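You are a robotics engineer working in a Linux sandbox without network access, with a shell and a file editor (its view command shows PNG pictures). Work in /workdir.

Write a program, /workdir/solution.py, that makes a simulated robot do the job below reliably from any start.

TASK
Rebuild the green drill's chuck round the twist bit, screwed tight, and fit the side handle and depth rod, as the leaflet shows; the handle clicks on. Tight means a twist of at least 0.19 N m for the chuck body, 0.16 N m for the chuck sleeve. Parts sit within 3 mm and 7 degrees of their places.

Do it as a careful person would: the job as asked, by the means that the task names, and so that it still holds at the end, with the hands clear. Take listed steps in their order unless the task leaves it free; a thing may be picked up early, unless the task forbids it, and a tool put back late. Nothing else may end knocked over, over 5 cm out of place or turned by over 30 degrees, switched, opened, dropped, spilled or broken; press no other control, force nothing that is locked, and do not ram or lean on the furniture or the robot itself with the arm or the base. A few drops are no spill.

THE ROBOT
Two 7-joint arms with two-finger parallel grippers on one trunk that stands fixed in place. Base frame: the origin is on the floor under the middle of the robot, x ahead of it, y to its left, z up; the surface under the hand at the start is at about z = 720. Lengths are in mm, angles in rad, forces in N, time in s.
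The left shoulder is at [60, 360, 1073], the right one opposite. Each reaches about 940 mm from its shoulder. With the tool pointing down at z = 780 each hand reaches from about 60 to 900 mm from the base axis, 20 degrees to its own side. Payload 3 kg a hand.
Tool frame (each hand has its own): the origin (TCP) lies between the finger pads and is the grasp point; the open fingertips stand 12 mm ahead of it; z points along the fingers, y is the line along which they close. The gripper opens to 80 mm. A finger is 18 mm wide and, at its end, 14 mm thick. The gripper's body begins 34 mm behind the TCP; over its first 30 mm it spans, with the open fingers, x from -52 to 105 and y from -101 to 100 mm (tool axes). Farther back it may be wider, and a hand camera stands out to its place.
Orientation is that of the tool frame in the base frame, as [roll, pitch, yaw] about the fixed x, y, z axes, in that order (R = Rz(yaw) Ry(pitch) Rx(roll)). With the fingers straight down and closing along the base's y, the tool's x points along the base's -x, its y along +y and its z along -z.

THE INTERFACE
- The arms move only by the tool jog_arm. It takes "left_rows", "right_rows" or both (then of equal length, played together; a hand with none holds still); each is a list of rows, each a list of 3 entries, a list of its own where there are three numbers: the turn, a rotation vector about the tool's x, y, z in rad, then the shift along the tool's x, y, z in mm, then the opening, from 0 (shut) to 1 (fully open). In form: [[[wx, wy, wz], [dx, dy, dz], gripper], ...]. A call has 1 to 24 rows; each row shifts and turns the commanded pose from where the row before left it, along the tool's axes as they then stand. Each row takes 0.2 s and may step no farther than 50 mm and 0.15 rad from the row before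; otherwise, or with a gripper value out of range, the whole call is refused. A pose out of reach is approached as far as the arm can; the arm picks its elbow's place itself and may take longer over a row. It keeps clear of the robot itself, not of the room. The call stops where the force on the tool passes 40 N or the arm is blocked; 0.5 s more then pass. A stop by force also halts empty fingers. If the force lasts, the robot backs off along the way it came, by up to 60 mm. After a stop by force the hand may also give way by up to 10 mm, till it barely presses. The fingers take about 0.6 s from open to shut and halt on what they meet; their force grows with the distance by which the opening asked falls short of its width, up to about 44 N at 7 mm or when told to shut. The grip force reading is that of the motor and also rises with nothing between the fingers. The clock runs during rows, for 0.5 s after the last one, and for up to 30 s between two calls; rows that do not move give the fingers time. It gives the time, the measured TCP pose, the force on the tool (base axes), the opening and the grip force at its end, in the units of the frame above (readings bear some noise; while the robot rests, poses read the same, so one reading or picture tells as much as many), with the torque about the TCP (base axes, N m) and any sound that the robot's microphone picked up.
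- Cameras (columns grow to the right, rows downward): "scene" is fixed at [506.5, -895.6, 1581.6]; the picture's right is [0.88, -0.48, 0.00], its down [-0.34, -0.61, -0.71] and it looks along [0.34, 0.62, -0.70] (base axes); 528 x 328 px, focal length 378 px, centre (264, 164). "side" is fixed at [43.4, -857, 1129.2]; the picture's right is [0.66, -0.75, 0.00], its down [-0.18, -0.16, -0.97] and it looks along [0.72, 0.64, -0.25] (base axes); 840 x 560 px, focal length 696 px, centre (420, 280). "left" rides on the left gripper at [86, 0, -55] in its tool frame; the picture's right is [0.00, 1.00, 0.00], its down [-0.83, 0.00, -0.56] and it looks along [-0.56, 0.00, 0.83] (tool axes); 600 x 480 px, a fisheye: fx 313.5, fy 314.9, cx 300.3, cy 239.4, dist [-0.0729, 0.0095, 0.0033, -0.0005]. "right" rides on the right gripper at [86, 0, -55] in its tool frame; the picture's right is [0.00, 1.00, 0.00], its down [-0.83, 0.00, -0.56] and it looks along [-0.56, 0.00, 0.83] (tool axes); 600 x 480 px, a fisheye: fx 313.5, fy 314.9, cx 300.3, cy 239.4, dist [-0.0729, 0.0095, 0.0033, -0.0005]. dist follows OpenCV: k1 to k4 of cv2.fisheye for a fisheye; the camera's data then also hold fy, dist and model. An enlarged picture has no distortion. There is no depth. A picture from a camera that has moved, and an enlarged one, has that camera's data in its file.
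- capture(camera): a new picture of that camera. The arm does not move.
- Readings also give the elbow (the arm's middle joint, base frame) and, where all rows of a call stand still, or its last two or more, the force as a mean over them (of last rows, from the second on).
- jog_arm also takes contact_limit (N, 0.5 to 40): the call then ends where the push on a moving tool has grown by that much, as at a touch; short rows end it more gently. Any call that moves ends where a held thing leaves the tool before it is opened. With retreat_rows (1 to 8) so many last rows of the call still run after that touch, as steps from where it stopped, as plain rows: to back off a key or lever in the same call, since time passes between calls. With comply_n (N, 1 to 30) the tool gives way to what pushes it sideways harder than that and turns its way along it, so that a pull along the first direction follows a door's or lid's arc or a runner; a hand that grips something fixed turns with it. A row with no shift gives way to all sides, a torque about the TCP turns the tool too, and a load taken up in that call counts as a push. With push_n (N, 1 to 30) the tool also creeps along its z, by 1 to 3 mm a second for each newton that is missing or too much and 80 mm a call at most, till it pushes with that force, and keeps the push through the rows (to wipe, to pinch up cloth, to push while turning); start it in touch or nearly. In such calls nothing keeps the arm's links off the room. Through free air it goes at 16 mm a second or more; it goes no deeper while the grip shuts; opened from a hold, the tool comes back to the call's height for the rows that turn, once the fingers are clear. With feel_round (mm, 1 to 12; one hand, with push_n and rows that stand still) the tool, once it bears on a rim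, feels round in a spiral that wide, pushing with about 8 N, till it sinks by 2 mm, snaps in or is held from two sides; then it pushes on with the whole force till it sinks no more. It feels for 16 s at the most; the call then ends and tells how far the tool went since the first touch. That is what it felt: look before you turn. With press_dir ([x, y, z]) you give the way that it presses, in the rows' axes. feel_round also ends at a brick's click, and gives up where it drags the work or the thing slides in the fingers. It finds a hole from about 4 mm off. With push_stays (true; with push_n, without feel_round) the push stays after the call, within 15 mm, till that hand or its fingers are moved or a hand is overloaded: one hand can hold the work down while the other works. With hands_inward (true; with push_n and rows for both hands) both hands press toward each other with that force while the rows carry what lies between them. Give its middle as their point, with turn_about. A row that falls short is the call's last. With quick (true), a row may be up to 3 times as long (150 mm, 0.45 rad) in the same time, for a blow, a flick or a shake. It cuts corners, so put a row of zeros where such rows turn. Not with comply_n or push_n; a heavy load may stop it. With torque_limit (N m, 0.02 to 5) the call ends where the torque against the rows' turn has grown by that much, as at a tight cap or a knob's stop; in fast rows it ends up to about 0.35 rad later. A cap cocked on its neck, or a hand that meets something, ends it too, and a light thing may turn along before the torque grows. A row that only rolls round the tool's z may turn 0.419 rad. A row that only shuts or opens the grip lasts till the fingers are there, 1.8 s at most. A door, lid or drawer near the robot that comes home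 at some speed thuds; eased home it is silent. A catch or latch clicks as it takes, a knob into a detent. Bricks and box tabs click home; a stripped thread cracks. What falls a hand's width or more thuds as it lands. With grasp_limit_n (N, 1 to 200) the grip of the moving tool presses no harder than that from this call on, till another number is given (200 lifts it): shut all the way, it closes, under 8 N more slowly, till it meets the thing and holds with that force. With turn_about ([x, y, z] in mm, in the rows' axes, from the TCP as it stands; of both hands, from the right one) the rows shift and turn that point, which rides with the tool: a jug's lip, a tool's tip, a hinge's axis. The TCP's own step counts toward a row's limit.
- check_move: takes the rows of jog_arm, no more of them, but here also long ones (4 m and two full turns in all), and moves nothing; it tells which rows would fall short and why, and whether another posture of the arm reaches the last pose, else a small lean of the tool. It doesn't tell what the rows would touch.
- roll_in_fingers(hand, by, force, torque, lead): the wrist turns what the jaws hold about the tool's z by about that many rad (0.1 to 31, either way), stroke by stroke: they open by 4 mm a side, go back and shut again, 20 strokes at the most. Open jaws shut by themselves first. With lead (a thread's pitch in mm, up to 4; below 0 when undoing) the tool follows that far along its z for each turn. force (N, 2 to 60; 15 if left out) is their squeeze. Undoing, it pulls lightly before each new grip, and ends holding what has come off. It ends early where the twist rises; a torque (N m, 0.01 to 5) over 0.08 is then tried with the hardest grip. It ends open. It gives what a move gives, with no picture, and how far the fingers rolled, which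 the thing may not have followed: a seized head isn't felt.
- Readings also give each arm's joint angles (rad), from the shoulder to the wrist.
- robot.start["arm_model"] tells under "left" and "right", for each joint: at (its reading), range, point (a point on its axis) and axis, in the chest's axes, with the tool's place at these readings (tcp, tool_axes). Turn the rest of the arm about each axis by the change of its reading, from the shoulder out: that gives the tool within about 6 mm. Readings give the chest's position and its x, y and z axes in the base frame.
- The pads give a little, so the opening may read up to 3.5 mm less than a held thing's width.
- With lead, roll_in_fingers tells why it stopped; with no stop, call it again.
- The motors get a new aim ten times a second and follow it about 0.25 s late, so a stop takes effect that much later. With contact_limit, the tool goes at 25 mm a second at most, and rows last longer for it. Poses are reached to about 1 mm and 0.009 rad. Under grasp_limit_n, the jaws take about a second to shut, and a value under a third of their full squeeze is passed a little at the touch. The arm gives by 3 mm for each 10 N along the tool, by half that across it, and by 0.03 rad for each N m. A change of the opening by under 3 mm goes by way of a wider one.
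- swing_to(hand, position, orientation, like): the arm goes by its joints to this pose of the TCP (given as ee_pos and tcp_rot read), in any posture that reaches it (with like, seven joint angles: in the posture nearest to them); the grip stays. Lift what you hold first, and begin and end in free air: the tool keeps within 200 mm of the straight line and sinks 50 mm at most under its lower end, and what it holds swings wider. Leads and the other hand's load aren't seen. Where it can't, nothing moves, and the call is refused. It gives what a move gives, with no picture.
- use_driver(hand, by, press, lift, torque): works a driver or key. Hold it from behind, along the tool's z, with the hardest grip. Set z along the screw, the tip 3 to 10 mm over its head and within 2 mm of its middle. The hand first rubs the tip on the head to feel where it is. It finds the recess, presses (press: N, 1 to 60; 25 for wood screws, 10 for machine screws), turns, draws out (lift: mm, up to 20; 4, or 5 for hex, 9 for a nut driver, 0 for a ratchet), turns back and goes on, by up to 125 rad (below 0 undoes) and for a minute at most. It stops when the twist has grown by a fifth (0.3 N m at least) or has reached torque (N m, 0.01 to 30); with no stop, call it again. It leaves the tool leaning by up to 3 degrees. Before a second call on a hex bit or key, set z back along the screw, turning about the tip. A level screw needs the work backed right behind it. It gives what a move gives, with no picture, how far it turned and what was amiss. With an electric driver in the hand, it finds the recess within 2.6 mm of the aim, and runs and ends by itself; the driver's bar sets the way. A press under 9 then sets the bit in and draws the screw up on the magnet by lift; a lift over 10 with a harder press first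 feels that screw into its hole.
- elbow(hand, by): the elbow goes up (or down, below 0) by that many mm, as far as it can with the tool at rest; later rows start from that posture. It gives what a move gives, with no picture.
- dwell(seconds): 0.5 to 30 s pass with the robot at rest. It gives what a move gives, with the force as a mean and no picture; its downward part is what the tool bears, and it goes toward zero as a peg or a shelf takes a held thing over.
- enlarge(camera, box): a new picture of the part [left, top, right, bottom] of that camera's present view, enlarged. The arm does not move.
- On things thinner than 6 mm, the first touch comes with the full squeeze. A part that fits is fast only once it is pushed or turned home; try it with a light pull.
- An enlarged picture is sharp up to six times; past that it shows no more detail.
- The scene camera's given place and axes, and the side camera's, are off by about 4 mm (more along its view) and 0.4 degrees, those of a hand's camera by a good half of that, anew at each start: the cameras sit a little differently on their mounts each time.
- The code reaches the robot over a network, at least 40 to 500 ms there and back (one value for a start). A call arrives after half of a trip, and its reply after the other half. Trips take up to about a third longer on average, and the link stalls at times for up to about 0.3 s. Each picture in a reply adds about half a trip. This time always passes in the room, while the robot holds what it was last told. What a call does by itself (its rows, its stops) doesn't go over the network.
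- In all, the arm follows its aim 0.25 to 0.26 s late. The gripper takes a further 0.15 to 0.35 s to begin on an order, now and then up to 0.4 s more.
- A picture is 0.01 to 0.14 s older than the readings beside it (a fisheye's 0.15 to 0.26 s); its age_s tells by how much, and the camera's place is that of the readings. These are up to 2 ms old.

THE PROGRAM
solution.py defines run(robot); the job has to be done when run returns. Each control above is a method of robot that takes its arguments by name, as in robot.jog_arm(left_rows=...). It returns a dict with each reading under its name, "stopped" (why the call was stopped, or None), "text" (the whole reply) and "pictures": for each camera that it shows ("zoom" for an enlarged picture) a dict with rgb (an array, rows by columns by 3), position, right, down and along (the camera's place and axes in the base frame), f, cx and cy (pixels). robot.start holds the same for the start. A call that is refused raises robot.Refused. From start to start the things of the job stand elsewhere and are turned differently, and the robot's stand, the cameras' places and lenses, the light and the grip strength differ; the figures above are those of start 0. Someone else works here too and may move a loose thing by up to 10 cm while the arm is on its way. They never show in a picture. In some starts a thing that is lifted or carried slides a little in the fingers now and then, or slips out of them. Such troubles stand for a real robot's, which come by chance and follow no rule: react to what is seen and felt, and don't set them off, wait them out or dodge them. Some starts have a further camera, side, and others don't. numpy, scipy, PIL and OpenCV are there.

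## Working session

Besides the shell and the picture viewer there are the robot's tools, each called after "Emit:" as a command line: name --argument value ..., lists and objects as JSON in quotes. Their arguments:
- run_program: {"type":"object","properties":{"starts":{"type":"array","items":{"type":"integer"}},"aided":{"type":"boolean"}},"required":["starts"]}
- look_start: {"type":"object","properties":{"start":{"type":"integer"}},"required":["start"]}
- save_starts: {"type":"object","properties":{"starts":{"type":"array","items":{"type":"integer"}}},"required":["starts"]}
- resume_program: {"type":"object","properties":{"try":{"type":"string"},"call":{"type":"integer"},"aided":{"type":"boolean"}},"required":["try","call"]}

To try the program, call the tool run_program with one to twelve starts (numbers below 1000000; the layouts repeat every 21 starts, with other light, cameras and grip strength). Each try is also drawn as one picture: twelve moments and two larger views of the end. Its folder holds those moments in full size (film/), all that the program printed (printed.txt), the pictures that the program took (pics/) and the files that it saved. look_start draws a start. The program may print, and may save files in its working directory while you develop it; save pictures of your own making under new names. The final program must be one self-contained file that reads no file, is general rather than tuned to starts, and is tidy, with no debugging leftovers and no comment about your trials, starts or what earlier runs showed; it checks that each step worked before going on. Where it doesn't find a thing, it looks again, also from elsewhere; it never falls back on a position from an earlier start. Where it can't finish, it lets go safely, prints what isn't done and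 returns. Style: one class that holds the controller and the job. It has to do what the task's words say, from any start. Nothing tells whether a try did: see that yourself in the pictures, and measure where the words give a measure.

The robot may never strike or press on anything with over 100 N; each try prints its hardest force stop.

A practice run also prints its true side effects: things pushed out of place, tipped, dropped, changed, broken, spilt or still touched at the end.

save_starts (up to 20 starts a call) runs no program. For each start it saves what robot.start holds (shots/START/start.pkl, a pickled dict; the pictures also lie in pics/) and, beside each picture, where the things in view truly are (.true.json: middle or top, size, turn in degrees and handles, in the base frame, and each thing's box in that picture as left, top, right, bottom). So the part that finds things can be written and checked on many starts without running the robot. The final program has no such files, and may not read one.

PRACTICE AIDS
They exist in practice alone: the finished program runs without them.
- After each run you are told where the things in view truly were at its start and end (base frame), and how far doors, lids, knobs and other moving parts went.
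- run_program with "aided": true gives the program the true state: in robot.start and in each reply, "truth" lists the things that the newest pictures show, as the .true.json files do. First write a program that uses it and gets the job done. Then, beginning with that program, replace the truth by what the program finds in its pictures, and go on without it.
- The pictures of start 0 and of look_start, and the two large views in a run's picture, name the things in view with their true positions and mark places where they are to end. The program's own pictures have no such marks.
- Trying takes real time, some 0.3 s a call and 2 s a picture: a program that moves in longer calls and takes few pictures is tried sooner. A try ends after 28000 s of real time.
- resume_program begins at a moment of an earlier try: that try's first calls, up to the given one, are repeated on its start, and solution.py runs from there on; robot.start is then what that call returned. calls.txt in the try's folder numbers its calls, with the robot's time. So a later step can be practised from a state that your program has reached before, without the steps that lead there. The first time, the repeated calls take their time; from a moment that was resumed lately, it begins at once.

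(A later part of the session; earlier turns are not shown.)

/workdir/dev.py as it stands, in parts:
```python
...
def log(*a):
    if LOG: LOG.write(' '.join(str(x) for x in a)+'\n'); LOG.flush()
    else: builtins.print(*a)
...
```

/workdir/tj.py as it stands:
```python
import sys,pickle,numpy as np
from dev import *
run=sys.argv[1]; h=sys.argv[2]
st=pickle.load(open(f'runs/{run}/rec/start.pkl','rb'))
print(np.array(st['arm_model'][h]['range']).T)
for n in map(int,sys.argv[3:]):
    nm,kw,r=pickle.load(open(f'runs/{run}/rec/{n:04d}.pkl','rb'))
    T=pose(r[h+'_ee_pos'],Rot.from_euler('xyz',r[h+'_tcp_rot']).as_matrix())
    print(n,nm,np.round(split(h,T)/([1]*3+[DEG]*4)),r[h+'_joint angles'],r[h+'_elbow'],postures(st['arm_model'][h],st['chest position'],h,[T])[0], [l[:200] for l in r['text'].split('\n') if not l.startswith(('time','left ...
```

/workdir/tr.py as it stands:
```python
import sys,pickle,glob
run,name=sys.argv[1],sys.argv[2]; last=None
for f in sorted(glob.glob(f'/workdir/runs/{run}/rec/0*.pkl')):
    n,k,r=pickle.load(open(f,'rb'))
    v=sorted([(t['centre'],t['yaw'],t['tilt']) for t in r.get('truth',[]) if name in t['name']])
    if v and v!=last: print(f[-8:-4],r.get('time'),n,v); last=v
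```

```bash
cd /workdir; python tr.py 036_start88 sleeve | head -8; python tr.py 036_start88 rod | awk '$1>=33 && $1<=70' | cut -c1-100; grep -E "^  fit (39|54) " runs/036_start88/log.txt | cut -c1-170; python tj.py 036_start88 right 33 43 56 57 62 66; grep -n "Trouble\|rake_sleeve" runs/0*_start{4,25,46,67}/log.txt | cut -c1-150 | head -50
```

```text
0001 1.3 jog_arm [([882.0, -126.0, 738.0], 10.0, 0)]
0044 71.5 jog_arm [([888.0, -142.0, 738.0], 11.0, 0)]
0034 44.9 jog_arm [([825.0, 120.0, 788.0], -90.0, 0)]
0035 47.7 jog_arm [([825.0, 120.0, 831.0], -90.0, 0)]
0036 50.6 jog_arm [([656.0, 121.0, 832.0], -90.0, 0)]
0040 60.2 jog_arm [([802.0, -165.0, 879.0], -42.0, 11)]
0041 62.1 jog_arm [([879.0, -139.0, 845.0], -42.0, 11)]
0042 63.8 jog_arm [([879.0, -140.0, 823.0], -42.0, 11)]
0043 66.1 jog_arm [([878.0, -140.0, 801.0], -42.0, 12)]
0044 71.5 jog_arm [([886.0, -264.0, 808.0], -36.0, 33)]
0045 74.1 jog_arm [([885.0, -323.0, 808.0], -36.0, 33)]
0046 75.6 jog_arm [([886.0, -323.0, 838.0], -36.0, 33)]
0047 82.6 jog_arm [([673.0, 76.0, 953.0], -82.0, 20)]
0048 85.9 jog_arm [([674.0, 129.0, 836.0], -88.0, 20)]
0056 103.3 jog_arm [([833.0, 124.0, 835.0], -89.0, 10)]
0057 104.8 jog_arm [([828.0, 121.0, 831.0], -89.0, 7)]
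0058 105.9 jog_arm [([826.0, 119.0, 830.0], -89.0, 6)]
0059 106.7 jog_arm [([825.0, 119.0, 830.0], -89.0, 6)]
0061 108.6 jog_arm [([824.0, 119.0, 830.0], -89.0, 6)]
0062 109.8 jog_arm [([822.0, 117.0, 826.0], -89.0, 5)]
0063 111.3 jog_arm [([822.0, 117.0, 821.0], -89.0, 5)]
0064 123.9 jog_arm [([821.0, 117.0, 808.0], -89.0, 5)]
0065 136.5 jog_arm [([821.0, 117.0, 798.0], -88.0, 6)]
0066 153.8 jog_arm [([821.0, 117.0, 794.0], -83.0, 6)]
0067 155.0 jog_arm [([821.0, 116.0, 794.0], -82.0, 6)]
0068 156.2 jog_arm [([822.0, 118.0, 819.0], -82.0, 4)]
0069 159.8 jog_arm [([659.0, 120.0, 820.0], -82.0, 4)]
  fit 39 refit_hold ROD [652.35 119.92 773.46] yaw-159.9 tilt3.5 share=0.82 err[-0.1  0.2  3.8] true yaw-90.0 tilt0 z[769.0, 894.0]
  fit 39 refit_hold ROD [653.84 120.48 769.41] yaw-159.9 tilt2.4 share=0.87 err[ 0.3  0.4 -0.1] true yaw-90.0 tilt0 z[769.0, 894.0]
  fit 39 refit_hold ROD [658.05 122.06 768.43] yaw-159.9 tilt0.5 share=0.96 err[ 1.5  0.8 -1.1] true yaw-90.0 tilt0 z[769.0, 894.0]
  fit 39 refit_hold ROD [658.88 122.37 767.96] yaw-159.9 tilt2.1 share=0.93 err[ 0.7  0.5 -1.6] true yaw-90.0 tilt0 z[769.0, 894.0]
  fit 39 refit_hold ROD [667.01 125.49 764.79] yaw-160.2 tilt5.7 share=0.90 err[ 5.3  2.3 -5. ] true yaw-90.0 tilt0 z[769.0, 894.0]
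  fit 39 refit_hold ROD [668.69 126.09 758.93] yaw-160.1 tilt5.9 share=0.85 err[  6.7   2.8 -10.9] true yaw-90.0 tilt0 z[769.0, 894.0]
  fit 39 refit_hold ROD [667.91 125.8  756.96] yaw-160.1 tilt5.5 share=0.78 err[  6.3   2.6 -12.8] true yaw-90.0 tilt0 z[769.0, 894.0]
  fit 39 refit_hold ROD [669.47 126.37 752.27] yaw-160.0 tilt6.2 share=0.70 err[  7.1   3.  -17.6] true yaw-90.0 tilt0 z[769.0, 894.0]
  fit 54 refit_hold ROD [669.66 128.35 783.  ] yaw-160.2 tilt5.6 share=0.29 err[-10.   -3.1   9.2] true yaw-88.0 tilt20 z[774.0, 898.0]
  fit 54 refit_hold ROD [670.12 126.75 777.45] yaw-159.3 tilt5.5 share=0.34 err[-9.8 -3.4  3.7] true yaw-88.0 tilt20 z[774.0, 898.0]
  fit 54 refit_hold ROD [654.68 121.33 770.45] yaw-160.1 tilt3.2 share=0.31 err[-16.3  -6.   -3.1] true yaw-88.0 tilt20 z[774.0, 898.0]
  fit 54 refit_hold ROD [649.07 118.84 768.21] yaw-160.0 tilt5.9 share=0.28 err[-19.2  -7.2  -5.6] true yaw-88.0 tilt20 z[774.0, 898.0]
  fit 54 refit_hold ROD [661.42 123.74 764.22] yaw-160.1 tilt1.4 share=0.30 err[-14.1  -5.2  -9.3] true yaw-88.0 tilt20 z[774.0, 898.0]
  fit 54 refit_hold ROD [665.19 125.09 761.29] yaw-160.0 tilt3.1 share=0.27 err[-12.2  -4.5 -12.3] true yaw-88.0 tilt20 z[774.0, 898.0]
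  fit 54 refit_hold ROD [667.37 125.9  758.14] yaw-160.0 tilt4.4 share=0.28 err[-11.2  -4.2 -15.5] true yaw-88.0 tilt20 z[774.0, 898.0]
  fit 54 refit_hold ROD [670.06 126.95 755.4 ] yaw-159.9 tilt5.6 share=0.29 err[ -9.8  -3.6 -18.4] true yaw-88.0 tilt20 z[774.0, 898.0]
  fit 54 refit_hold ROD [691.   135.78 787.9 ] yaw-159.8 tilt20.3 share=0.59 err[-3.3 -0.7 10.5] true yaw-88.0 tilt20 z[774.0, 898.0]
  fit 54 refit_hold ROD [692.42 136.28 783.8 ] yaw-159.9 tilt20.3 share=0.66 err[-1.9 -0.1  6.4] true yaw-88.0 tilt20 z[774.0, 898.0]
  fit 54 refit_hold ROD [693.63 136.71 780.22] yaw-159.8 tilt20.2 share=0.76 err[-0.7  0.3  2.9] true yaw-88.0 tilt20 z[774.0, 898.0]
  fit 54 refit_hold ROD [695.05 137.25 776.13] yaw-159.9 tilt20.2 share=0.88 err[ 0.7  0.8 -1.2] true yaw-88.0 tilt20 z[774.0, 898.0]
  fit 54 refit_hold ROD [695.05 137.25 776.13] yaw-159.9 tilt20.2 share=0.88 err[ 0.7  0.8 -1.2] true yaw-88.0 tilt20 z[774.0, 898.0]
  fit 54 refit_hold ROD [700.12 139.03 775.11] yaw-159.9 tilt23.3 share=0.68 err[ 2.9  1.6 -3.5] true yaw-88.0 tilt20 z[774.0, 898.0]
  fit 54 refit_hold ROD [702.24 139.78 771.59] yaw-159.9 tilt24.7 share=0.58 err[ 3.7  1.9 -7.6] true yaw-88.0 tilt20 z[774.0, 898.0]
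  fit 54 refit_hold ROD [699.53 138.8  767.14] yaw-160.0 tilt23.9 share=0.47 err[  1.7   1.1 -11.7] true yaw-88.0 tilt20 z[774.0, 898.0]
[[-2.86 -1.73 -2.86  0.1  -2.86 -0.58 -3.65]
 [ 2.86  1.73  2.86  3.04  2.86  3.12  2.08]]
33 jog_arm [815. 116. 834.  14. -39.   0.  20.] [0.583, 1.3, -0.054, 0.841, -0.36, 0.312, 0.545] [333.5, -182.3, 1078.7] [0.38] ["right joints allow a turn about the tool's z of: [1.92, -4.363]"]
43 jog_arm [ 875. -160.  847.   51.  -15.    0.   68.] [-0.421, 1.532, 1.164, 0.984, -0.349, 0.754, -1.236] [381.1, -421.2, 1053.4] [0.52] ["right joints allow a turn about the tool's z of: [3.665, -2.443]"]
56 jog_arm [816. 115. 886.  12. -28.   0.  19.] [0.586, 1.272, -0.04, 0.679, -0.077, 0.67, 0.295] [334.7, -182.0, 1086.4] [0.22] ["right joints allow a turn about the tool's z of: [1.92, -4.014]"]
57 jog_arm [813. 114. 883.  11. -25.   0.  20.] [0.585, 1.398, -0.04, 0.433, -0.063, 0.84, 0.276] [330.3, -186.4, 1047.2] [0.13] ["right joints allow a turn about the tool's z of: [1.92, -4.014]"]
62 jog_arm [809. 111. 878.  10. -23.   0.  20.] [0.581, 1.415, -0.037, 0.396, -0.056, 0.894, 0.26] [332.3, -182.7, 1039.0] [0.13] ['right hand out of reach, approached as far as the arm can: row 3 (row 3: the arm is stretched; short by 4.0 mm and 0.0 rad)', "right joints allow a turn about the tool's z of: [1.92, -4.014]"]
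66 jog_arm [807. 110. 846.  10. -23.   0.  20.] [0.586, 1.408, -0.051, 0.492, -0.044, 0.805, 0.264] [332.1, -185.5, 1043.7] [0.12] ['right hand out of reach, approached as far as the arm can: row 4 (row 4: the arm is stretched; short by 0.0 mm and 0.0 rad)', "right joints allow a turn about the tool's z of: [0.0, 0.0]", 'the right tool went since the first touch: [0.1, -1.2, -4.6]']
runs/021_start4/log.txt:32:>>> 39 Trouble: the chuck sleeve had to be drawn into the open.
runs/021_start4/log.txt:52:>>> 65 Trouble: the chuck sleeve had to be drawn into the open.
runs/021_start4/log.txt:74:>>> 93 Trouble: the chuck sleeve had to be drawn into the open.
runs/021_start4/log.txt:84:>>> 108 Trouble: the chuck sleeve cannot be reached where it lies.
runs/021_start4/log.txt:97:>>> 120 Trouble: the chuck sleeve had to be drawn into the open.
runs/022_start4/log.txt:29:#35 t=72.2 fetch<rake_sleeve  right=11 p=[823.4 118.8 885.8] F=[-0.5 0.4 -0.1] Mz=0.01 w=5.4  
runs/022_start4/log.txt:34:#42 t=90.1 settle<rake_sleeve  right=3 p=[880.6 -152.0 878.9] F=[0.5 0.4 -0.2] Mz=-0.02 w=5.4  
runs/022_start4/log.txt:35:#43 t=91.0 settle<rake_sleeve  right=1 p=[881.2 -153.1 878.6] F=[0.3 0.3 -0.6] Mz=-0.05 w=5.4  
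runs/022_start4/log.txt:36:#44 t=93.2 rake_sleeve  right=8 cl=4 p=[880.4 -152.4 855.6] F=[-1.4 -0.2 0.2] Mz=0.0 w=5.4  
runs/022_start4/log.txt:37:#45 t=98.6 rake_sleeve  right=24 p=[881.5 -293.8 856.2] F=[-0.1 -0.5 -0.7] Mz=-0.01 w=5.4  
runs/022_start4/log.txt:38:#46 t=101.2 rake_sleeve  right=10 p=[881.7 -352.6 856.0] F=[-1.2 -0.4 -1.4] Mz=0.04 w=5.4  
runs/022_start4/log.txt:39:#48 t=102.8 lift<rake_sleeve  right=4 p=[881.6 -353.1 885.9] F=[0.2 0.1 -0.3] Mz=0.01 w=5.4  
runs/022_start4/log.txt:42:>>> 52 Trouble: the right hand has no free way.
runs/022_start4/log.txt:46:#57 t=127.6 settle<rake_sleeve  right=3 p=[859.4 -336.8 879.5] F=[0.2 -0.4 -0.9] Mz=0.0 w=5.4  
runs/022_start4/log.txt:47:#58 t=128.4 settle<rake_sleeve  right=1 p=[858.9 -335.7 879.2] F=[-1.0 -0.2 0.3] Mz=0.0 w=5.4  
runs/022_start4/log.txt:48:#59 t=130.6 rake_sleeve  right=8 cl=4 p=[859.7 -334.1 855.7] F=[-0.8 -0.9 0.4] Mz=-0.03 w=5.4  
runs/022_start4/log.txt:49:#60 t=136.0 rake_sleeve  right=24 p=[749.8 -426.3 857.9] F=[1.2 -0.3 0.2] Mz=-0.03 w=5.4  
runs/022_start4/log.txt:50:#61 t=138.7 rake_sleeve  right=10 p=[704.9 -465.5 858.0] F=[-1.2 -0.3 -0.7] Mz=0.06 w=5.4  
runs/022_start4/log.txt:51:#63 t=140.3 lift<rake_sleeve  right=4 p=[704.6 -466.4 888.3] F=[0.1 0.4 -1.0] Mz=0.02 w=5.4  
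runs/022_start4/log.txt:53:>>> 66 Trouble: the right hand has no free way.
runs/022_start4/log.txt:55:>>> 68 Trouble: the right hand has no free way.
runs/022_start4/log.txt:57:>>> 70 Trouble: the right hand has no free way.
runs/023_start4/log.txt:27:#33 t=71.3 fetch<rake_sleeve  right=11 p=[823.8 118.7 883.6] F=[0.6 0.2 -0.3] Mz=0.0 w=5.3  
runs/023_start4/log.txt:32:#40 t=87.8 settle<rake_sleeve  right=3 p=[880.3 -153.6 878.7] F=[-0.2 0.3 -0.9] Mz=-0.02 w=5.3  
runs/023_start4/log.txt:33:#41 t=90.1 rake_sleeve  right=8 cl=4 p=[880.7 -152.4 855.5] F=[0.4 0.1 -0.6] Mz=-0.05 w=5.3  
runs/023_start4/log.txt:34:#42 t=95.5 rake_sleeve  right=24 p=[881.9 -294.2 856.3] F=[0.7 1.1 -1.0] Mz=-0.01 w=5.3  
runs/023_start4/log.txt:35:#43 t=98.1 rake_sleeve  right=10 p=[881.9 -352.7 856.7] F=[-1.5 0.6 0.2] Mz=0.0 w=5.3  
runs/023_start4/log.txt:36:#44 t=99.6 lift<rake_sleeve  right=4 p=[882.3 -354.0 887.6] F=[-0.1 -0.7 -0.7] Mz=0.0 w=5.3  
runs/023_start4/log.txt:45:#55 t=117.2 insert<rake_sleeve  right=19 cl=3 p=[823.5 118.6 870.8] F=[0.6 -0.5 1.3] Mz=0.0 w=5.3  stopped in row 5: CONTAC
runs/023_start4/log.txt:264:>>> 289 Trouble: the twist bit slipped out of the fingers.
runs/023_start4/log.txt:413:>>> 445 Trouble: the depth rod slipped out of the fingers.
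runs/023_start4/log.txt:436:>>> 473 Trouble: the depth rod had to be moved into the open.
runs/023_start4/log.txt:464:>>> 509 Trouble: the depth rod is not where it was.
runs/022_start25/log.txt:30:#36 t=74.2 fetch<rake_sleeve  right=11 p=[824.0 118.3 883.7] F=[0.0 0.7 -0.7] Mz=-0.02 w=5.3  
runs/022_start25/log.txt:35:#43 t=93.8 settle<rake_sleeve  right=3 p=[880.5 -154.7 876.7] F=[0.3 0.6 0.5] Mz=0.03 w=5.3  
runs/022_start25/log.txt:36:#44 t=95.4 settle<rake_sleeve  right=1 p=[878.8 -153.1 876.9] F=[0.2 -1.0 0.5] Mz=-0.02 w=5.3  
runs/022_start25/log.txt:37:#45 t=97.7 rake_sleeve  right=8 cl=4 p=[878.4 -152.4 854.6] F=[0.3 0.3 -0.5] Mz=-0.01 w=5.3  
runs/022_start25/log.txt:38:#46 t=103.1 rake_sleeve  right=24 p=[878.7 -294.7 855.2] F=[-0.2 1.0 -0.3] Mz=0.01 w=5.3  
runs/022_start25/log.txt:39:#47 t=105.8 rake_sleeve  right=10 p=[879.2 -351.2 855.0] F=[0.3 -0.1 -0.5] Mz=0.0 w=5.3  
runs/022_start25/log.txt:40:#49 t=107.7 lift<rake_sleeve  right=4 p=[880.1 -351.0 885.1] F=[-0.2 0.1 0.0] Mz=0.03 w=5.3  
runs/022_start25/log.txt:43:>>> 53 Trouble: the right hand has no free way.
runs/022_start25/log.txt:47:#58 t=133.2 settle<rake_sleeve  right=3 p=[862.1 -334.7 878.9] F=[-0.9 0.2 0.4] Mz=-0.03 w=5.3  
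runs/022_start25/log.txt:48:#59 t=134.0 settle<rake_sleeve  right=1 p=[858.0 -335.8 875.8] F=[-0.4 1.0 0.9] Mz=-0.03 w=5.3  
runs/022_start25/log.txt:49:#60 t=134.9 settle<rake_sleeve  right=1 p=[858.1 -335.5 877.2] F=[1.0 0.6 -0.9] Mz=-0.01 w=5.3  
runs/022_start25/log.txt:50:#61 t=137.1 rake_sleeve  right=8 cl=4 p=[859.6 -334.1 855.3] F=[-0.2 0.6 -1.2] Mz=-0.02 w=5.3  
runs/022_start25/log.txt:51:#62 t=142.6 rake_sleeve  right=24 p=[749.7 -424.2 854.3] F=[1.1 0.7 -0.4] Mz=0.01 w=5.3  
runs/022_start25/log.txt:52:#63 t=145.2 rake_sleeve  right=10 p=[704.7 -463.5 855.8] F=[0.2 -1.0 -0.4] Mz=0.02 w=5.3  
runs/022_start25/log.txt:53:#65 t=147.0 lift<rake_sleeve  right=4 p=[703.4 -463.2 885.5] F=[-0.3 0.1 -0.5] Mz=0.0 w=5.3  
runs/022_start25/log.txt:55:>>> 68 Trouble: the right hand has no free way.
runs/022_start25/log.txt:57:>>> 70 Trouble: the right hand has no free way.grep: runs/0*_start46/log.txt: No such file or directory
```

View /workdir/runs/036_start88/film.png

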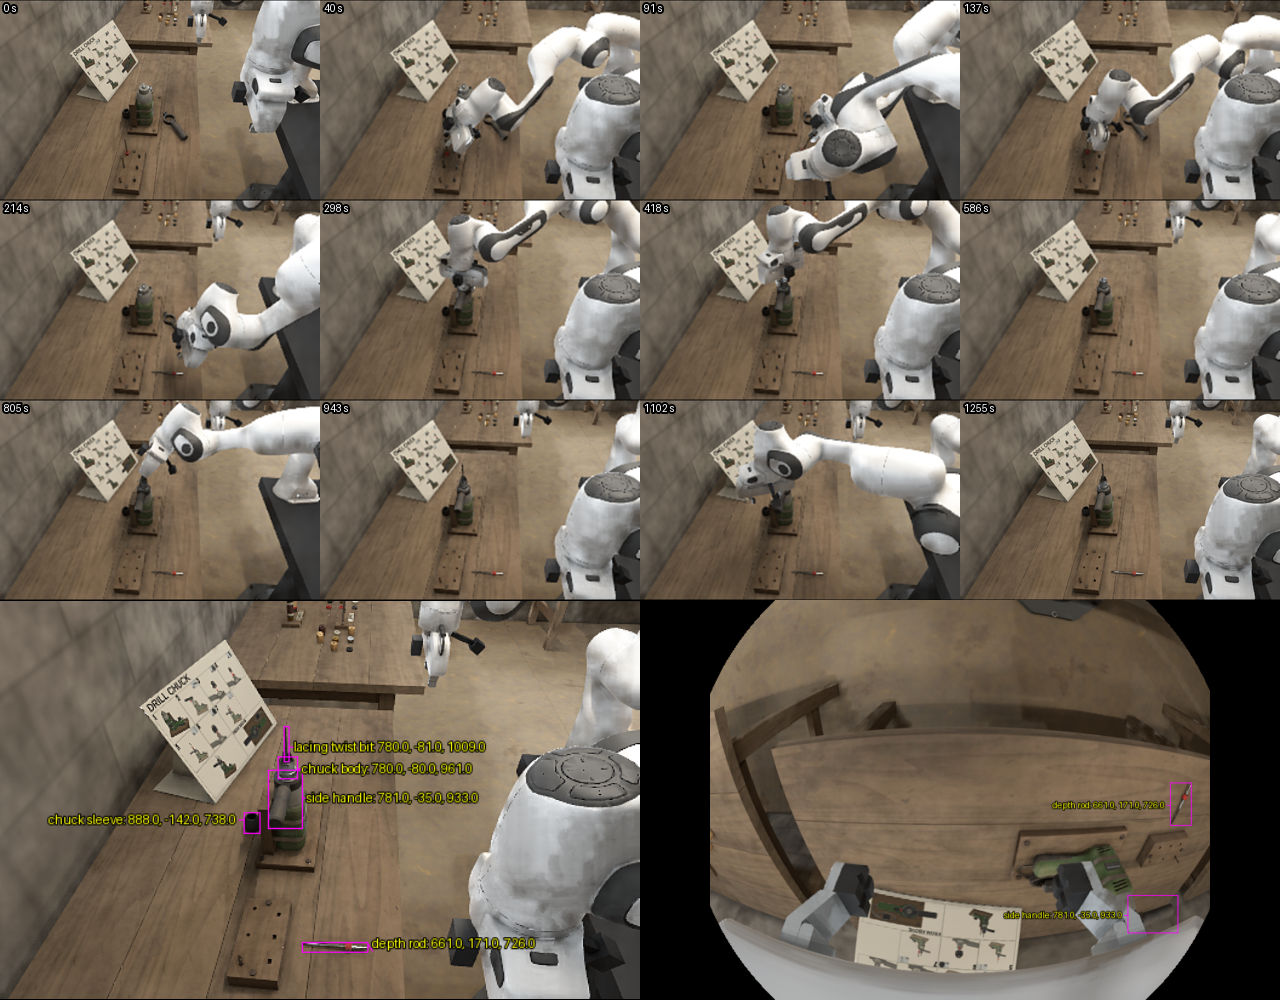

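```bash
cd /workdir; grep -E "LEAFLET|plan (depth|chuck sleeve|none)|Trouble|rake_sleeve|SLEEVE|drag" runs/035_start67/log.txt | grep -v refit | cut -c1-190 | head -50; grep -E "LEAFLET|plan (depth|chuck sleeve|none)" runs/023_start4/log.txt runs/036_start88/log.txt | cut -c1-200; python tr.py 035_start67 sleeve | head -8
```

```text
  fit 16 find_fixtures LEAFLET [ 966.36 -423.47  725.46] yaw-102.9 tilt0.0 share=0.91 
  fit 19 spot SLEEVE [ 881.11 -127.16  719.96] yaw0.0 tilt0.0 share=0.81 err[-0.9 -1.2 -0. ] true yaw10.0 tilt0 z[720.0, 756.0]
  plan depth rod right grip 3 at [816. 116. 834.  14. -39.   0.  20.] to [ 877. -160.  847.   51.  -15.    0.   68.] True 0.52 0.70 cpu1.0
  plan depth rod right grip 3 at [816. 116. 834.  14. -39.   0.  20.] to [ 877. -160.  847.   51.  -15.    0.   68.] True 0.52 0.70 cpu1.0
#35 t=45.9 fetch<rake_sleeve  right=11 p=[817.2 116.4 876.3] F=[-0.4 1.4 -1.8] Mz=-0.02 w=4.7  
#42 t=62.0 settle<rake_sleeve  right=5 cl=8 p=[876.9 -162.5 869.3] F=[-0.4 -0.3 0.0] Mz=0.01 w=4.7  
#43 t=64.0 rake_sleeve  right=7 cl=4 p=[877.7 -162.4 847.1] F=[-1.1 -0.8 0.1] Mz=0.02 w=4.7  
#44 t=69.3 rake_sleeve  right=24 p=[875.3 -304.0 849.9] F=[-0.3 -0.3 0.6] Mz=0.0 w=5.1  
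#45 t=71.9 rake_sleeve  right=10 p=[875.3 -363.7 848.7] F=[0.7 0.6 -0.8] Mz=0.01 w=5.1  
#46 t=73.2 lift<rake_sleeve  right=4 p=[874.8 -362.6 880.1] F=[0.2 -0.4 -0.9] Mz=0.02 w=5.1  
#61 t=103.1 insert<rake_sleeve  right=22 cl=3 p=[810.7 113.0 874.3] F=[-0.1 0.4 -0.3] Mz=-0.02 w=5.1  
  plan chuck sleeve right grip 0 at [ 879. -326.  739.   49.  -18.    0. -110.] to [781. -85. 979.  51.   8.  -0. -81.] True 1.45 0.80 cpu0.8
  fit 321 take SLEEVE [ 873.89 -321.15  719.97] yaw-110.0 tilt0.0 share=0.05 err[ -16.1 -144.1   -0. ] true yaw13.0 tilt0 z[720.0, 756.0]
>>> 321 Trouble: the chuck sleeve is not where it was.
  fit 333 <genexpr> SLEEVE [ 889.73 -177.71  719.82] yaw-2.1 tilt0.0 share=0.87 err[-0.3 -0.7 -0.2] true yaw13.0 tilt0 z[720.0, 756.0]
  plan none chuck sleeve
#334 t=656.5 travel<drag  right=24 p=[868.4 -191.8 964.8] F=[-0.1 0.4 0.0] Mz=0.0 w=79.8 cpu6.3 
#335 t=661.7 travel<drag  right=22 p=[904.4 -220.5 789.7] F=[0.0 0.0 0.3] Mz=0.0 w=79.8  
#336 t=665.6 drag<fetch  right=18 cl=2 p=[905.6 -222.4 767.8] F=[-0.2 1.0 0.1] Mz=-0.01 w=79.8  stopped in row 17: CONTACT
#337 t=671.0 drag<fetch  right=24 push_n=4 p=[905.2 -269.4 767.7] F=[0.0 1.7 4.3] Mz=-0.02 w=80.1  
#338 t=676.4 drag<fetch  right=24 push_n=4 p=[904.4 -316.7 767.4] F=[0.5 2.4 4.4] Mz=-0.01 w=80.1  
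#339 t=681.7 drag<fetch  right=24 push_n=4 p=[903.3 -364.0 767.5] F=[-1.2 1.4 4.0] Mz=-0.02 w=80.1  
#340 t=684.9 drag<fetch  right=13 push_n=4 p=[902.6 -389.4 767.5] F=[0.4 3.2 2.9] Mz=-0.04 w=80.1  
#341 t=686.2 lift<drag  right=4 p=[902.0 -390.0 789.8] F=[0.5 -0.1 -1.0] Mz=-0.01 w=79.9  
>>> 341 Trouble: the chuck sleeve had to be drawn into the open.
  fit 352 <genexpr> SLEEVE [ 898.42 -585.45  720.03] yaw1.0 tilt0.0 share=0.15 err[   9.4 -243.4    0. ] true yaw17.0 tilt0 z[720.0, 756.0]
  fit 360 <genexpr> SLEEVE [806.98  74.72 741.34] yaw-136.3 tilt90.0 share=0.22 err[-69.  429.1   3.3] true yaw17.0 tilt0 z[720.0, 756.0]
  fit 371 <genexpr> SLEEVE [ 896.34 -346.68  741.25] yaw-9.8 tilt90.0 share=0.36 err[-10.4  -1.6   3.3] true yaw17.0 tilt0 z[720.0, 756.0]
  fit 382 <genexpr> SLEEVE [ 889.45 -342.23  719.56] yaw1.5 tilt0.0 share=0.87 err[ 0.5 -0.2 -0.4] true yaw17.0 tilt0 z[720.0, 756.0]
  plan chuck sleeve right grip 4 at [ 888. -341.  737.  -14.  -26.    0.  -29.] to [598.  20. 737.  -5. -30.   0. -10.] False 1.03 3.18 cpu1.8
  fit 386 take SLEEVE [ 889.68 -342.02  719.7 ] yaw-28.5 tilt0.0 share=0.84 err[ 0.7 -0.  -0.3] true yaw17.0 tilt0 z[720.0, 756.0]
  plan chuck sleeve right grip 0 at [602.  14. 739.  49.  18.  -0. -70.] to [781. -85. 979.  51.   8.  -0. -81.] True 1.25 0.83 cpu1.6
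  fit 403 take SLEEVE [599.95  19.26 719.95] yaw-70.0 tilt0.0 share=0.80 err[-0.1  0.3 -0. ] true yaw35.0 tilt0 z[720.0, 756.0]
  fit 425 sits SLEEVE [779.94 -80.28 959.61] yaw-80.9 tilt1.2 share=0.70 err[-0.1  0.1 -0.4] true yaw24.0 tilt0 z[960.0, 996.0]
  fit 509 sits SLEEVE [780.11 -79.93 955.04] yaw-0.1 tilt0.8 share=0.95 err[ 0.4  0.1 -1. ] true yaw18.0 tilt0 z[956.0, 992.0]
  plan depth rod left grip 3 at [821. 130. 834. -36. -21.   0. -60.] to [ 769. -122. 1016.    7.  -41.    0.   10.] True 0.48 0.55 cpu1.9
  fit 523 side_views SLEEVE [780.55 -80.12 954.91] yaw-0.1 tilt0.0 share=0.82 err[ 0.6 -0.1 -1.1] true yaw18.0 tilt0 z[956.0, 992.0]
runs/023_start4/log.txt:  fit 16 find_fixtures LEAFLET [ 961.86 -430.14  721.42] yaw-104.1 tilt0.0 share=0.91 
runs/023_start4/log.txt:  plan depth rod right grip 0 at [824. 119. 842.  19. -33.   0.  30.] to [ 882. -152.  856.   48.  -14.    0.   68.] True 0.64 0.70 cpu4.7
runs/023_start4/log.txt:  plan depth rod right grip 0 at [824. 119. 842.  19. -33.   0.  30.] to [ 882. -152.  856.   48.  -14.    0.   68.] True 0.64 0.70 cpu4.1
runs/023_start4/log.txt:  plan chuck sleeve right grip 0 at [ 881. -323.  739.   49.  -18.    0. -110.] to [781. -84. 978.  52.   5.  -0. -84.] True 1.59 0.81 cpu3.3
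runs/023_start4/log.txt:  plan depth rod left grip 3 at [825. 123. 835. -30. -17.   0. -60.] to [ 778. -120. 1017.    7.  -34.    0.   11.] True 0.41 0.78 cpu6.2
runs/023_start4/log.txt:  plan depth rod left grip 9 at [653. -67. 733.   0.   0.   0. -40.] to [596.  92. 733.   0.   0.   0. -12.] False 1.32 1.09 cpu12.5
runs/023_start4/log.txt:  plan depth rod right grip 5 at [639.  87. 733.   0.   0.   0.  -8.] to [ 781. -120. 1012.   76.  -42.    0.   61.] True 1.06 1.24 cpu3.1
runs/023_start4/log.txt:  plan depth rod right grip 5 at [639.  87. 733.   0.   0.   0.  -8.] to [ 781. -120. 1012.   76.  -42.    0.   61.] True 1.15 1.26 cpu2.9
runs/036_start88/log.txt:  fit 16 find_fixtures LEAFLET [ 952.32 -414.99  720.6 ] yaw-102.7 tilt0.0 share=0.95 
runs/036_start88/log.txt:  plan depth rod right grip 3 at [816. 116. 834.  14. -39.   0.  20.] to [ 876. -159.  847.   51.  -15.    0.   68.] True 0.52 0.70 cpu0.9
runs/036_start88/log.txt:  plan depth rod right grip 3 at [816. 116. 834.  14. -39.   0.  20.] to [ 876. -159.  847.   51.  -15.    0.   68.] True 0.52 0.70 cpu0.9
runs/036_start88/log.txt:  plan depth rod left grip 0 at [614. 173. 835.   7. -24.   0.  10.] to [823. 120. 842.   7. -37.   0.  10.] True 0.32 0.44 cpu0.7
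runs/036_start88/log.txt:  plan chuck sleeve right grip 0 at [ 732. -440.  739.  -51.    9.    0.   80.] to [781. -85. 978.  52.   6.  -0. -84.] True 1.14 0.81 cpu0.6
runs/036_start88/log.txt:  plan none chuck sleeve
runs/036_start88/log.txt:  plan none chuck sleeve
runs/036_start88/log.txt:  plan none chuck sleeve
runs/036_start88/log.txt:  plan none chuck sleeve
runs/036_start88/log.txt:  plan none chuck sleeve
0001 1.4 jog_arm [([882.0, -126.0, 738.0], 10.0, 0)]
0044 69.3 jog_arm [([890.0, -177.0, 738.0], 13.0, 0)]
0337 671.0 jog_arm [([892.0, -219.0, 740.0], 14.0, 7)]
0338 676.4 jog_arm [([892.0, -267.0, 740.0], 15.0, 7)]
0339 681.7 jog_arm [([891.0, -314.0, 740.0], 15.0, 6)]
0340 684.9 jog_arm [([890.0, -339.0, 740.0], 15.0, 6)]
0341 686.2 jog_arm [([889.0, -342.0, 738.0], 17.0, 0)]
0392 785.6 jog_arm [([889.0, -343.0, 738.0], 17.0, 0)]
```

```bash
cd /workdir; cat > lg.sh <<'EOF'
#!/bin/bash
# lg.sh RUN from to [width]: log between two call numbers
awk -v a=$2 -v b=$3 '/^#/{n=substr($1,2)+0} /^  fit/{n=$2} n>=a && n<=b' runs/$1/log.txt | sed 's/grasp_limit_n=200//; s/ Mz=[^ ]*//' | cut -c1-${4:-190}
EOF
chmod +x lg.sh; ./lg.sh 036_start92 164 240 | grep -v settle; python tj.py 036_start92 left 229 236 238 240 | cut -c1-420
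```

```text
#164 t=298.8 travel<take  left=1 p=[775.8 233.6 785.3] F=[-0.2 0.0 -0.2] w=31.5  
#168 t=302.9 take<fetch  left=3 cl=5 p=[775.2 229.7 769.8] F=[-0.1 0.4 -0.4] w=31.5  
#169 t=304.2 grip<take  left=1  p=[775.2 230.0 769.9] F=[0.7 1.6 1.2] w=8.8  
#170 t=306.1 fetch<fit_jaw  left=6 p=[776.3 229.1 792.5] F=[0.1 0.0 0.6] w=8.8  
#171 t=311.9 travel<carry  left=24 p=[625.5 72.1 793.3] F=[-0.6 -0.4 0.0] w=8.8  
#172 t=315.8 travel<carry  left=16 p=[599.6 -50.5 793.5] F=[-0.5 0.2 0.4] w=8.8  
#173 t=318.3 set_down<fetch  left=9 cl=4 p=[600.9 -52.6 750.1] F=[-1.0 0.3 0.6] w=8.8  
#174 t=320.9 set_down<fetch  left=13 cl=2 p=[600.1 -52.0 745.1] F=[-0.7 -0.5 -0.3] w=8.8  stopped in row 9: CONTACT
#175 t=322.2 grip<let_go  left=1  p=[600.2 -52.0 745.0] F=[0.0 0.8 0.6] w=31.8  
#176 t=323.7 lift<let_go  left=4 p=[600.1 -52.7 776.9] F=[-0.7 -0.6 -0.6] w=31.8  
  plan chuck jaw left grip 8 at [600. -46. 746.  -8.   0.   0. -90.] to [772. -17. 988.  -7.  -4.   0. -59.] True 0.51 0.83 cpu0.6
#177 t=329.0 travel<take  left=20 p=[599.9 -46.1 777.5] F=[0.3 0.2 -0.2] w=27.7  
  fit 179 take JAW [600.75 -59.46 720.01] yaw88.7 tilt0.0 share=0.42 err[ 0.7 12.5 11. ] true yaw90.0 tilt83 z[718.0, 732.0]
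>>> 179 Trouble: the chuck jaw is not where it was.
#180 t=331.8 grip<back_off  left=1  p=[599.9 -46.2 777.5] F=[-0.1 0.2 -0.5] w=38.1  
#181 t=336.7 travel<park  left=20 p=[480.9 381.3 1035.2] F=[-0.3 0.5 0.3] w=38.1  
#182 t=339.9 travel<look_over  right=12 p=[501.3 -52.6 933.1] F=[0.0 0.0 0.7] w=0.1  
#185 t=344.4 travel<near_views  right=7 p=[598.6 -71.4 793.3] F=[0.2 0.9 0.3] w=79.9  
#188 t=350.2 travel<near_views  right=18 p=[599.8 -73.0 793.4] F=[-0.2 0.6 0.5] w=79.9  
  fit 190 <genexpr> CREASED_JAW [600.41 -56.93 723.87] yaw89.8 tilt82.3 share=0.78 
  plan chuck jaw right grip 47 at [600. -72. 735.  30.  -0.   0.  90.] to [591. -72. 737. -26. -45.   0. 150.] False 1.29 2.83 cpu3.1
#191 t=358.1 travel<take  right=7 p=[600.0 -72.3 767.9] F=[-0.8 0.1 -0.8] w=27.3 cpu4.3 
  fit 193 take JAW [600.48 -56.11 723.15] yaw89.9 tilt82.3 share=0.88 err[ 0.5  0.9 -0.7] true yaw90.0 tilt83 z[718.0, 732.0]
#195 t=362.4 take<fetch  right=6 cl=5 p=[600.5 -70.4 738.8] F=[-0.5 0.1 -0.6] w=27.3  
#196 t=364.4 take<fetch  right=8 cl=2 p=[600.5 -71.3 735.2] F=[0.2 0.4 -0.6] w=27.3  stopped in row 7: CONTACT
#197 t=365.9 grip<take  right=1  p=[600.6 -71.2 735.1] F=[-0.4 -0.4 0.1] w=5.3  
#198 t=367.7 fetch<fit_jaw  right=5 p=[598.8 -70.9 778.6] F=[0.0 0.0 -0.8] w=5.3  
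#199 t=373.4 travel<carry  right=24 p=[645.8 -72.6 828.3] F=[0.3 0.7 0.0] w=5.3  
#200 t=375.2 travel<carry  right=6 p=[591.7 -73.0 782.9] F=[-0.3 0.3 -0.5] w=5.3  
#201 t=377.7 set_down<fetch  right=9 cl=4 p=[590.6 -70.9 744.2] F=[-0.6 0.7 -0.5] w=5.3  
#202 t=380.6 set_down<fetch  right=18 cl=2 p=[590.6 -72.5 735.1] F=[-0.2 -0.1 0.3] w=5.3  stopped in row 11: CONTACT
#203 t=381.9 grip<let_go  right=1  p=[590.6 -72.5 735.1] F=[-0.9 0.1 -0.3] w=28.1  
#204 t=383.4 lift<let_go  right=4 p=[590.3 -72.6 766.7] F=[-0.4 0.1 0.4] w=28.1  
  plan chuck jaw left grip 8 at [595. -75. 746.  -4.  -7.   0. -30.] to [772. -17. 988.  -7.  -4.   0. -59.] True 0.54 0.86 cpu0.7
#205 t=389.7 travel<park  right=24 p=[516.1 -278.9 946.8] F=[-0.9 0.0 0.5] w=28.1  
#206 t=393.4 travel<park  right=15 p=[480.7 -379.0 1035.7] F=[0.0 -0.1 -0.4] w=28.1  
#207 t=398.0 travel<take  left=19 p=[594.3 -74.5 777.3] F=[0.7 0.5 0.1] w=27.9  
  fit 209 take JAW [597.65 -76.84 719.84] yaw151.5 tilt0.0 share=0.92 err[-0.5  0.7 -0.2] true yaw150.0 tilt0 z[720.0, 752.0]
#211 t=402.6 take<fetch  left=7 cl=5 p=[593.5 -74.6 745.9] F=[-0.7 0.2 -0.2] w=27.9  
#212 t=403.9 grip<take  left=1  p=[593.5 -74.7 745.7] F=[-0.4 -0.3 0.6] w=5.4  
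#213 t=405.6 fetch<fit_jaw  left=5 p=[592.5 -75.2 791.2] F=[0.5 0.2 -0.3] w=5.4  
#214 t=407.0 travel<carry  left=3 p=[649.0 -75.3 791.8] F=[-0.6 -0.3 -0.5] w=5.4  
  fit 216 refit_hold JAW [652.67 -77.12 767.9 ] yaw151.4 tilt1.3 share=0.60 err[-1.2  1.2  1.9] true yaw151.0 tilt0 z[766.0, 798.0]
  fit 216 refit_hold JAW [650.46 -76.21 773.27] yaw151.4 tilt6.5 share=0.24 err[-2.   1.5  7.1] true yaw151.0 tilt0 z[766.0, 798.0]
  fit 216 refit_hold JAW [650.94 -76.11 768.93] yaw151.2 tilt5.1 share=0.60 err[-2.1  1.5  2.8] true yaw151.0 tilt0 z[766.0, 798.0]
  fit 216 refit_hold JAW [656.53 -79.19 765.13] yaw151.4 tilt7.6 share=0.70 err[ 0.5  0.2 -0.9] true yaw151.0 tilt0 z[766.0, 798.0]
  fit 216 refit_hold JAW [655.71 -78.81 763.11] yaw151.8 tilt7.3 share=0.52 err[-0.2  0.7 -2.9] true yaw151.0 tilt0 z[766.0, 798.0]
  fit 216 refit_hold JAW [656.68 -79.26 760.85] yaw151.2 tilt7.7 share=0.47 err[ 0.6  0.2 -5.2] true yaw151.0 tilt0 z[766.0, 798.0]
  fit 216 refit_hold JAW [656.53 -79.24 756.43] yaw151.6 tilt7.3 share=0.32 err[ 0.6  0.3 -9.6] true yaw151.0 tilt0 z[766.0, 798.0]
  fit 216 refit_hold JAW [651.58 -76.75 751.86] yaw151.3 tilt6.5 share=0.16 err[ -0.9   0.9 -14.4] true yaw151.0 tilt0 z[766.0, 798.0]
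  fit 216 refit_hold JAW [651.92 -76.71 747.88] yaw151.7 tilt6.2 share=0.24 err[ -0.7   1.  -18.3] true yaw151.0 tilt0 z[766.0, 798.0]
  fit 216 refit_hold JAW [645.06 -72.95 772.52] yaw151.3 tilt22.7 share=0.37 err[-3.7  2.6  4.9] true yaw151.0 tilt0 z[766.0, 798.0]
  fit 216 refit_hold JAW [647.03 -74.02 770.94] yaw151.3 tilt22.8 share=0.51 err[-1.8  1.5  3.3] true yaw151.0 tilt0 z[766.0, 798.0]
  fit 216 refit_hold JAW [656.32 -79.1  765.42] yaw151.7 tilt10.4 share=0.73 err[-0.4  0.8 -0.7] true yaw151.0 tilt0 z[766.0, 798.0]
  fit 216 refit_hold JAW [657.26 -79.56 764.6 ] yaw151.8 tilt8.1 share=0.77 err[ 1.1  0.  -1.4] true yaw151.0 tilt0 z[766.0, 798.0]
  fit 216 refit_hold JAW [660.59 -81.38 762.49] yaw151.8 tilt18.6 share=0.67 err[ 1.9 -0.4 -4. ] true yaw151.0 tilt0 z[766.0, 798.0]
  fit 216 refit_hold JAW [660.75 -81.37 758.68] yaw151.5 tilt19.0 share=0.53 err[ 2.  -0.4 -7.9] true yaw151.0 tilt0 z[766.0, 798.0]
  fit 216 refit_hold JAW [661.55 -81.81 755.41] yaw151.3 tilt21.9 share=0.34 err[  2.1  -0.5 -11.4] true yaw151.0 tilt0 z[766.0, 798.0]
  fit 216 refit_hold JAW [646.84 -73.9  747.82] yaw151.7 tilt23.0 share=0.34 err[ -1.9   1.7 -19.8] true yaw151.0 tilt0 z[766.0, 798.0]
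#217 t=412.9 travel<carry  left=14 p=[772.5 -19.0 1028.6] F=[-0.5 0.4 0.7] w=5.4  
#223 t=420.7 insert<fit_jaw  left=13 cl=3 p=[766.3 -14.2 1002.9] F=[-1.3 -0.4 0.4] w=5.4  stopped in row 8: CONTACT
#224 t=422.2 press<insert  left=4 push_n=8 p=[765.9 -13.1 1001.5] F=[-1.7 2.1 6.4] w=5.4  
#225 t=425.5 press<insert  left=4 push_n=8 feel_round=2 p=[764.0 -11.6 989.0] F=[-0.1 -0.8 0.8] w=5.4  the left tool went since the first touch: [-1.6 1.5 -12.4] | stopped in row 4: it sank 
#226 t=427.1 grip<let_go  left=1  p=[763.9 -11.6 988.9] F=[0.2 0.3 0.9] w=15.5  heard: thud
#227 t=428.6 lift<let_go  left=4 p=[764.2 -10.6 1015.0] F=[-0.2 -1.4 -0.3] w=15.5  
  fit 229 sits JAW [774.76 -21.84 959.6 ] yaw120.8 tilt0.0 share=0.37 err[-12.7   7.3  -2.4] true yaw1.0 tilt0 z[962.0, 994.0]
#230 t=431.2 lift<sits  left=2 p=[763.2 -11.5 1029.0] F=[-0.3 0.2 0.3] w=15.5  
  fit 232 sits JAW [774.68 -21.89 960.13] yaw120.7 tilt0.0 share=0.28 err[-12.8   7.3  -1.9] true yaw1.0 tilt0 z[962.0, 994.0]
#233 t=433.9 lift<sits  left=2 p=[764.4 -11.0 1043.2] F=[-0.3 0.4 -0.3] w=15.5  
  fit 235 sits JAW [774.28 -22.14 961.61] yaw125.1 tilt0.1 share=0.44 err[-13.1   7.1  -0.4] true yaw1.0 tilt0 z[962.0, 994.0]
#236 t=436.7 lift<sits  left=2 p=[763.9 -10.4 1058.4] F=[0.5 1.1 0.7] w=15.5  
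>>> 236 Trouble: the chuck jaw does not stay in its place.
#237 t=437.8 grip<back_off  left=1  p=[763.9 -10.5 1058.6] F=[-1.4 0.4 -0.4] w=25.5  
#238 t=439.1 travel<park  left=17 p=[760.4 -4.9 1057.8] F=[0.0 0.3 -0.5] w=25.5  
>>> 238 Trouble: the left hand fell short of its aim.
#239 t=440.4 grip<back_off  left=1  p=[760.3 -5.0 1058.0] F=[1.2 -0.3 0.4] w=35.4  
#240 t=441.6 travel<park  left=17 p=[760.2 -3.4 1058.5] F=[-0.4 -0.5 0.8] w=35.4  
>>> 240 Trouble: the left hand fell short of its aim.
[[-2.86 -1.73 -2.86  0.1  -2.86 -0.58 -3.65]
 [ 2.86  1.73  2.86  3.04  2.86  3.12  2.08]]Traceback (most recent call last):
  File "/workdir/tj.py", line 8, in <module>
    T=pose(r[h+'_ee_pos'],Rot.from_euler('xyz',r[h+'_tcp_rot']).as_matrix())
           ~^^^^^^^^^^^^^
KeyError: 'left_ee_pos'
```

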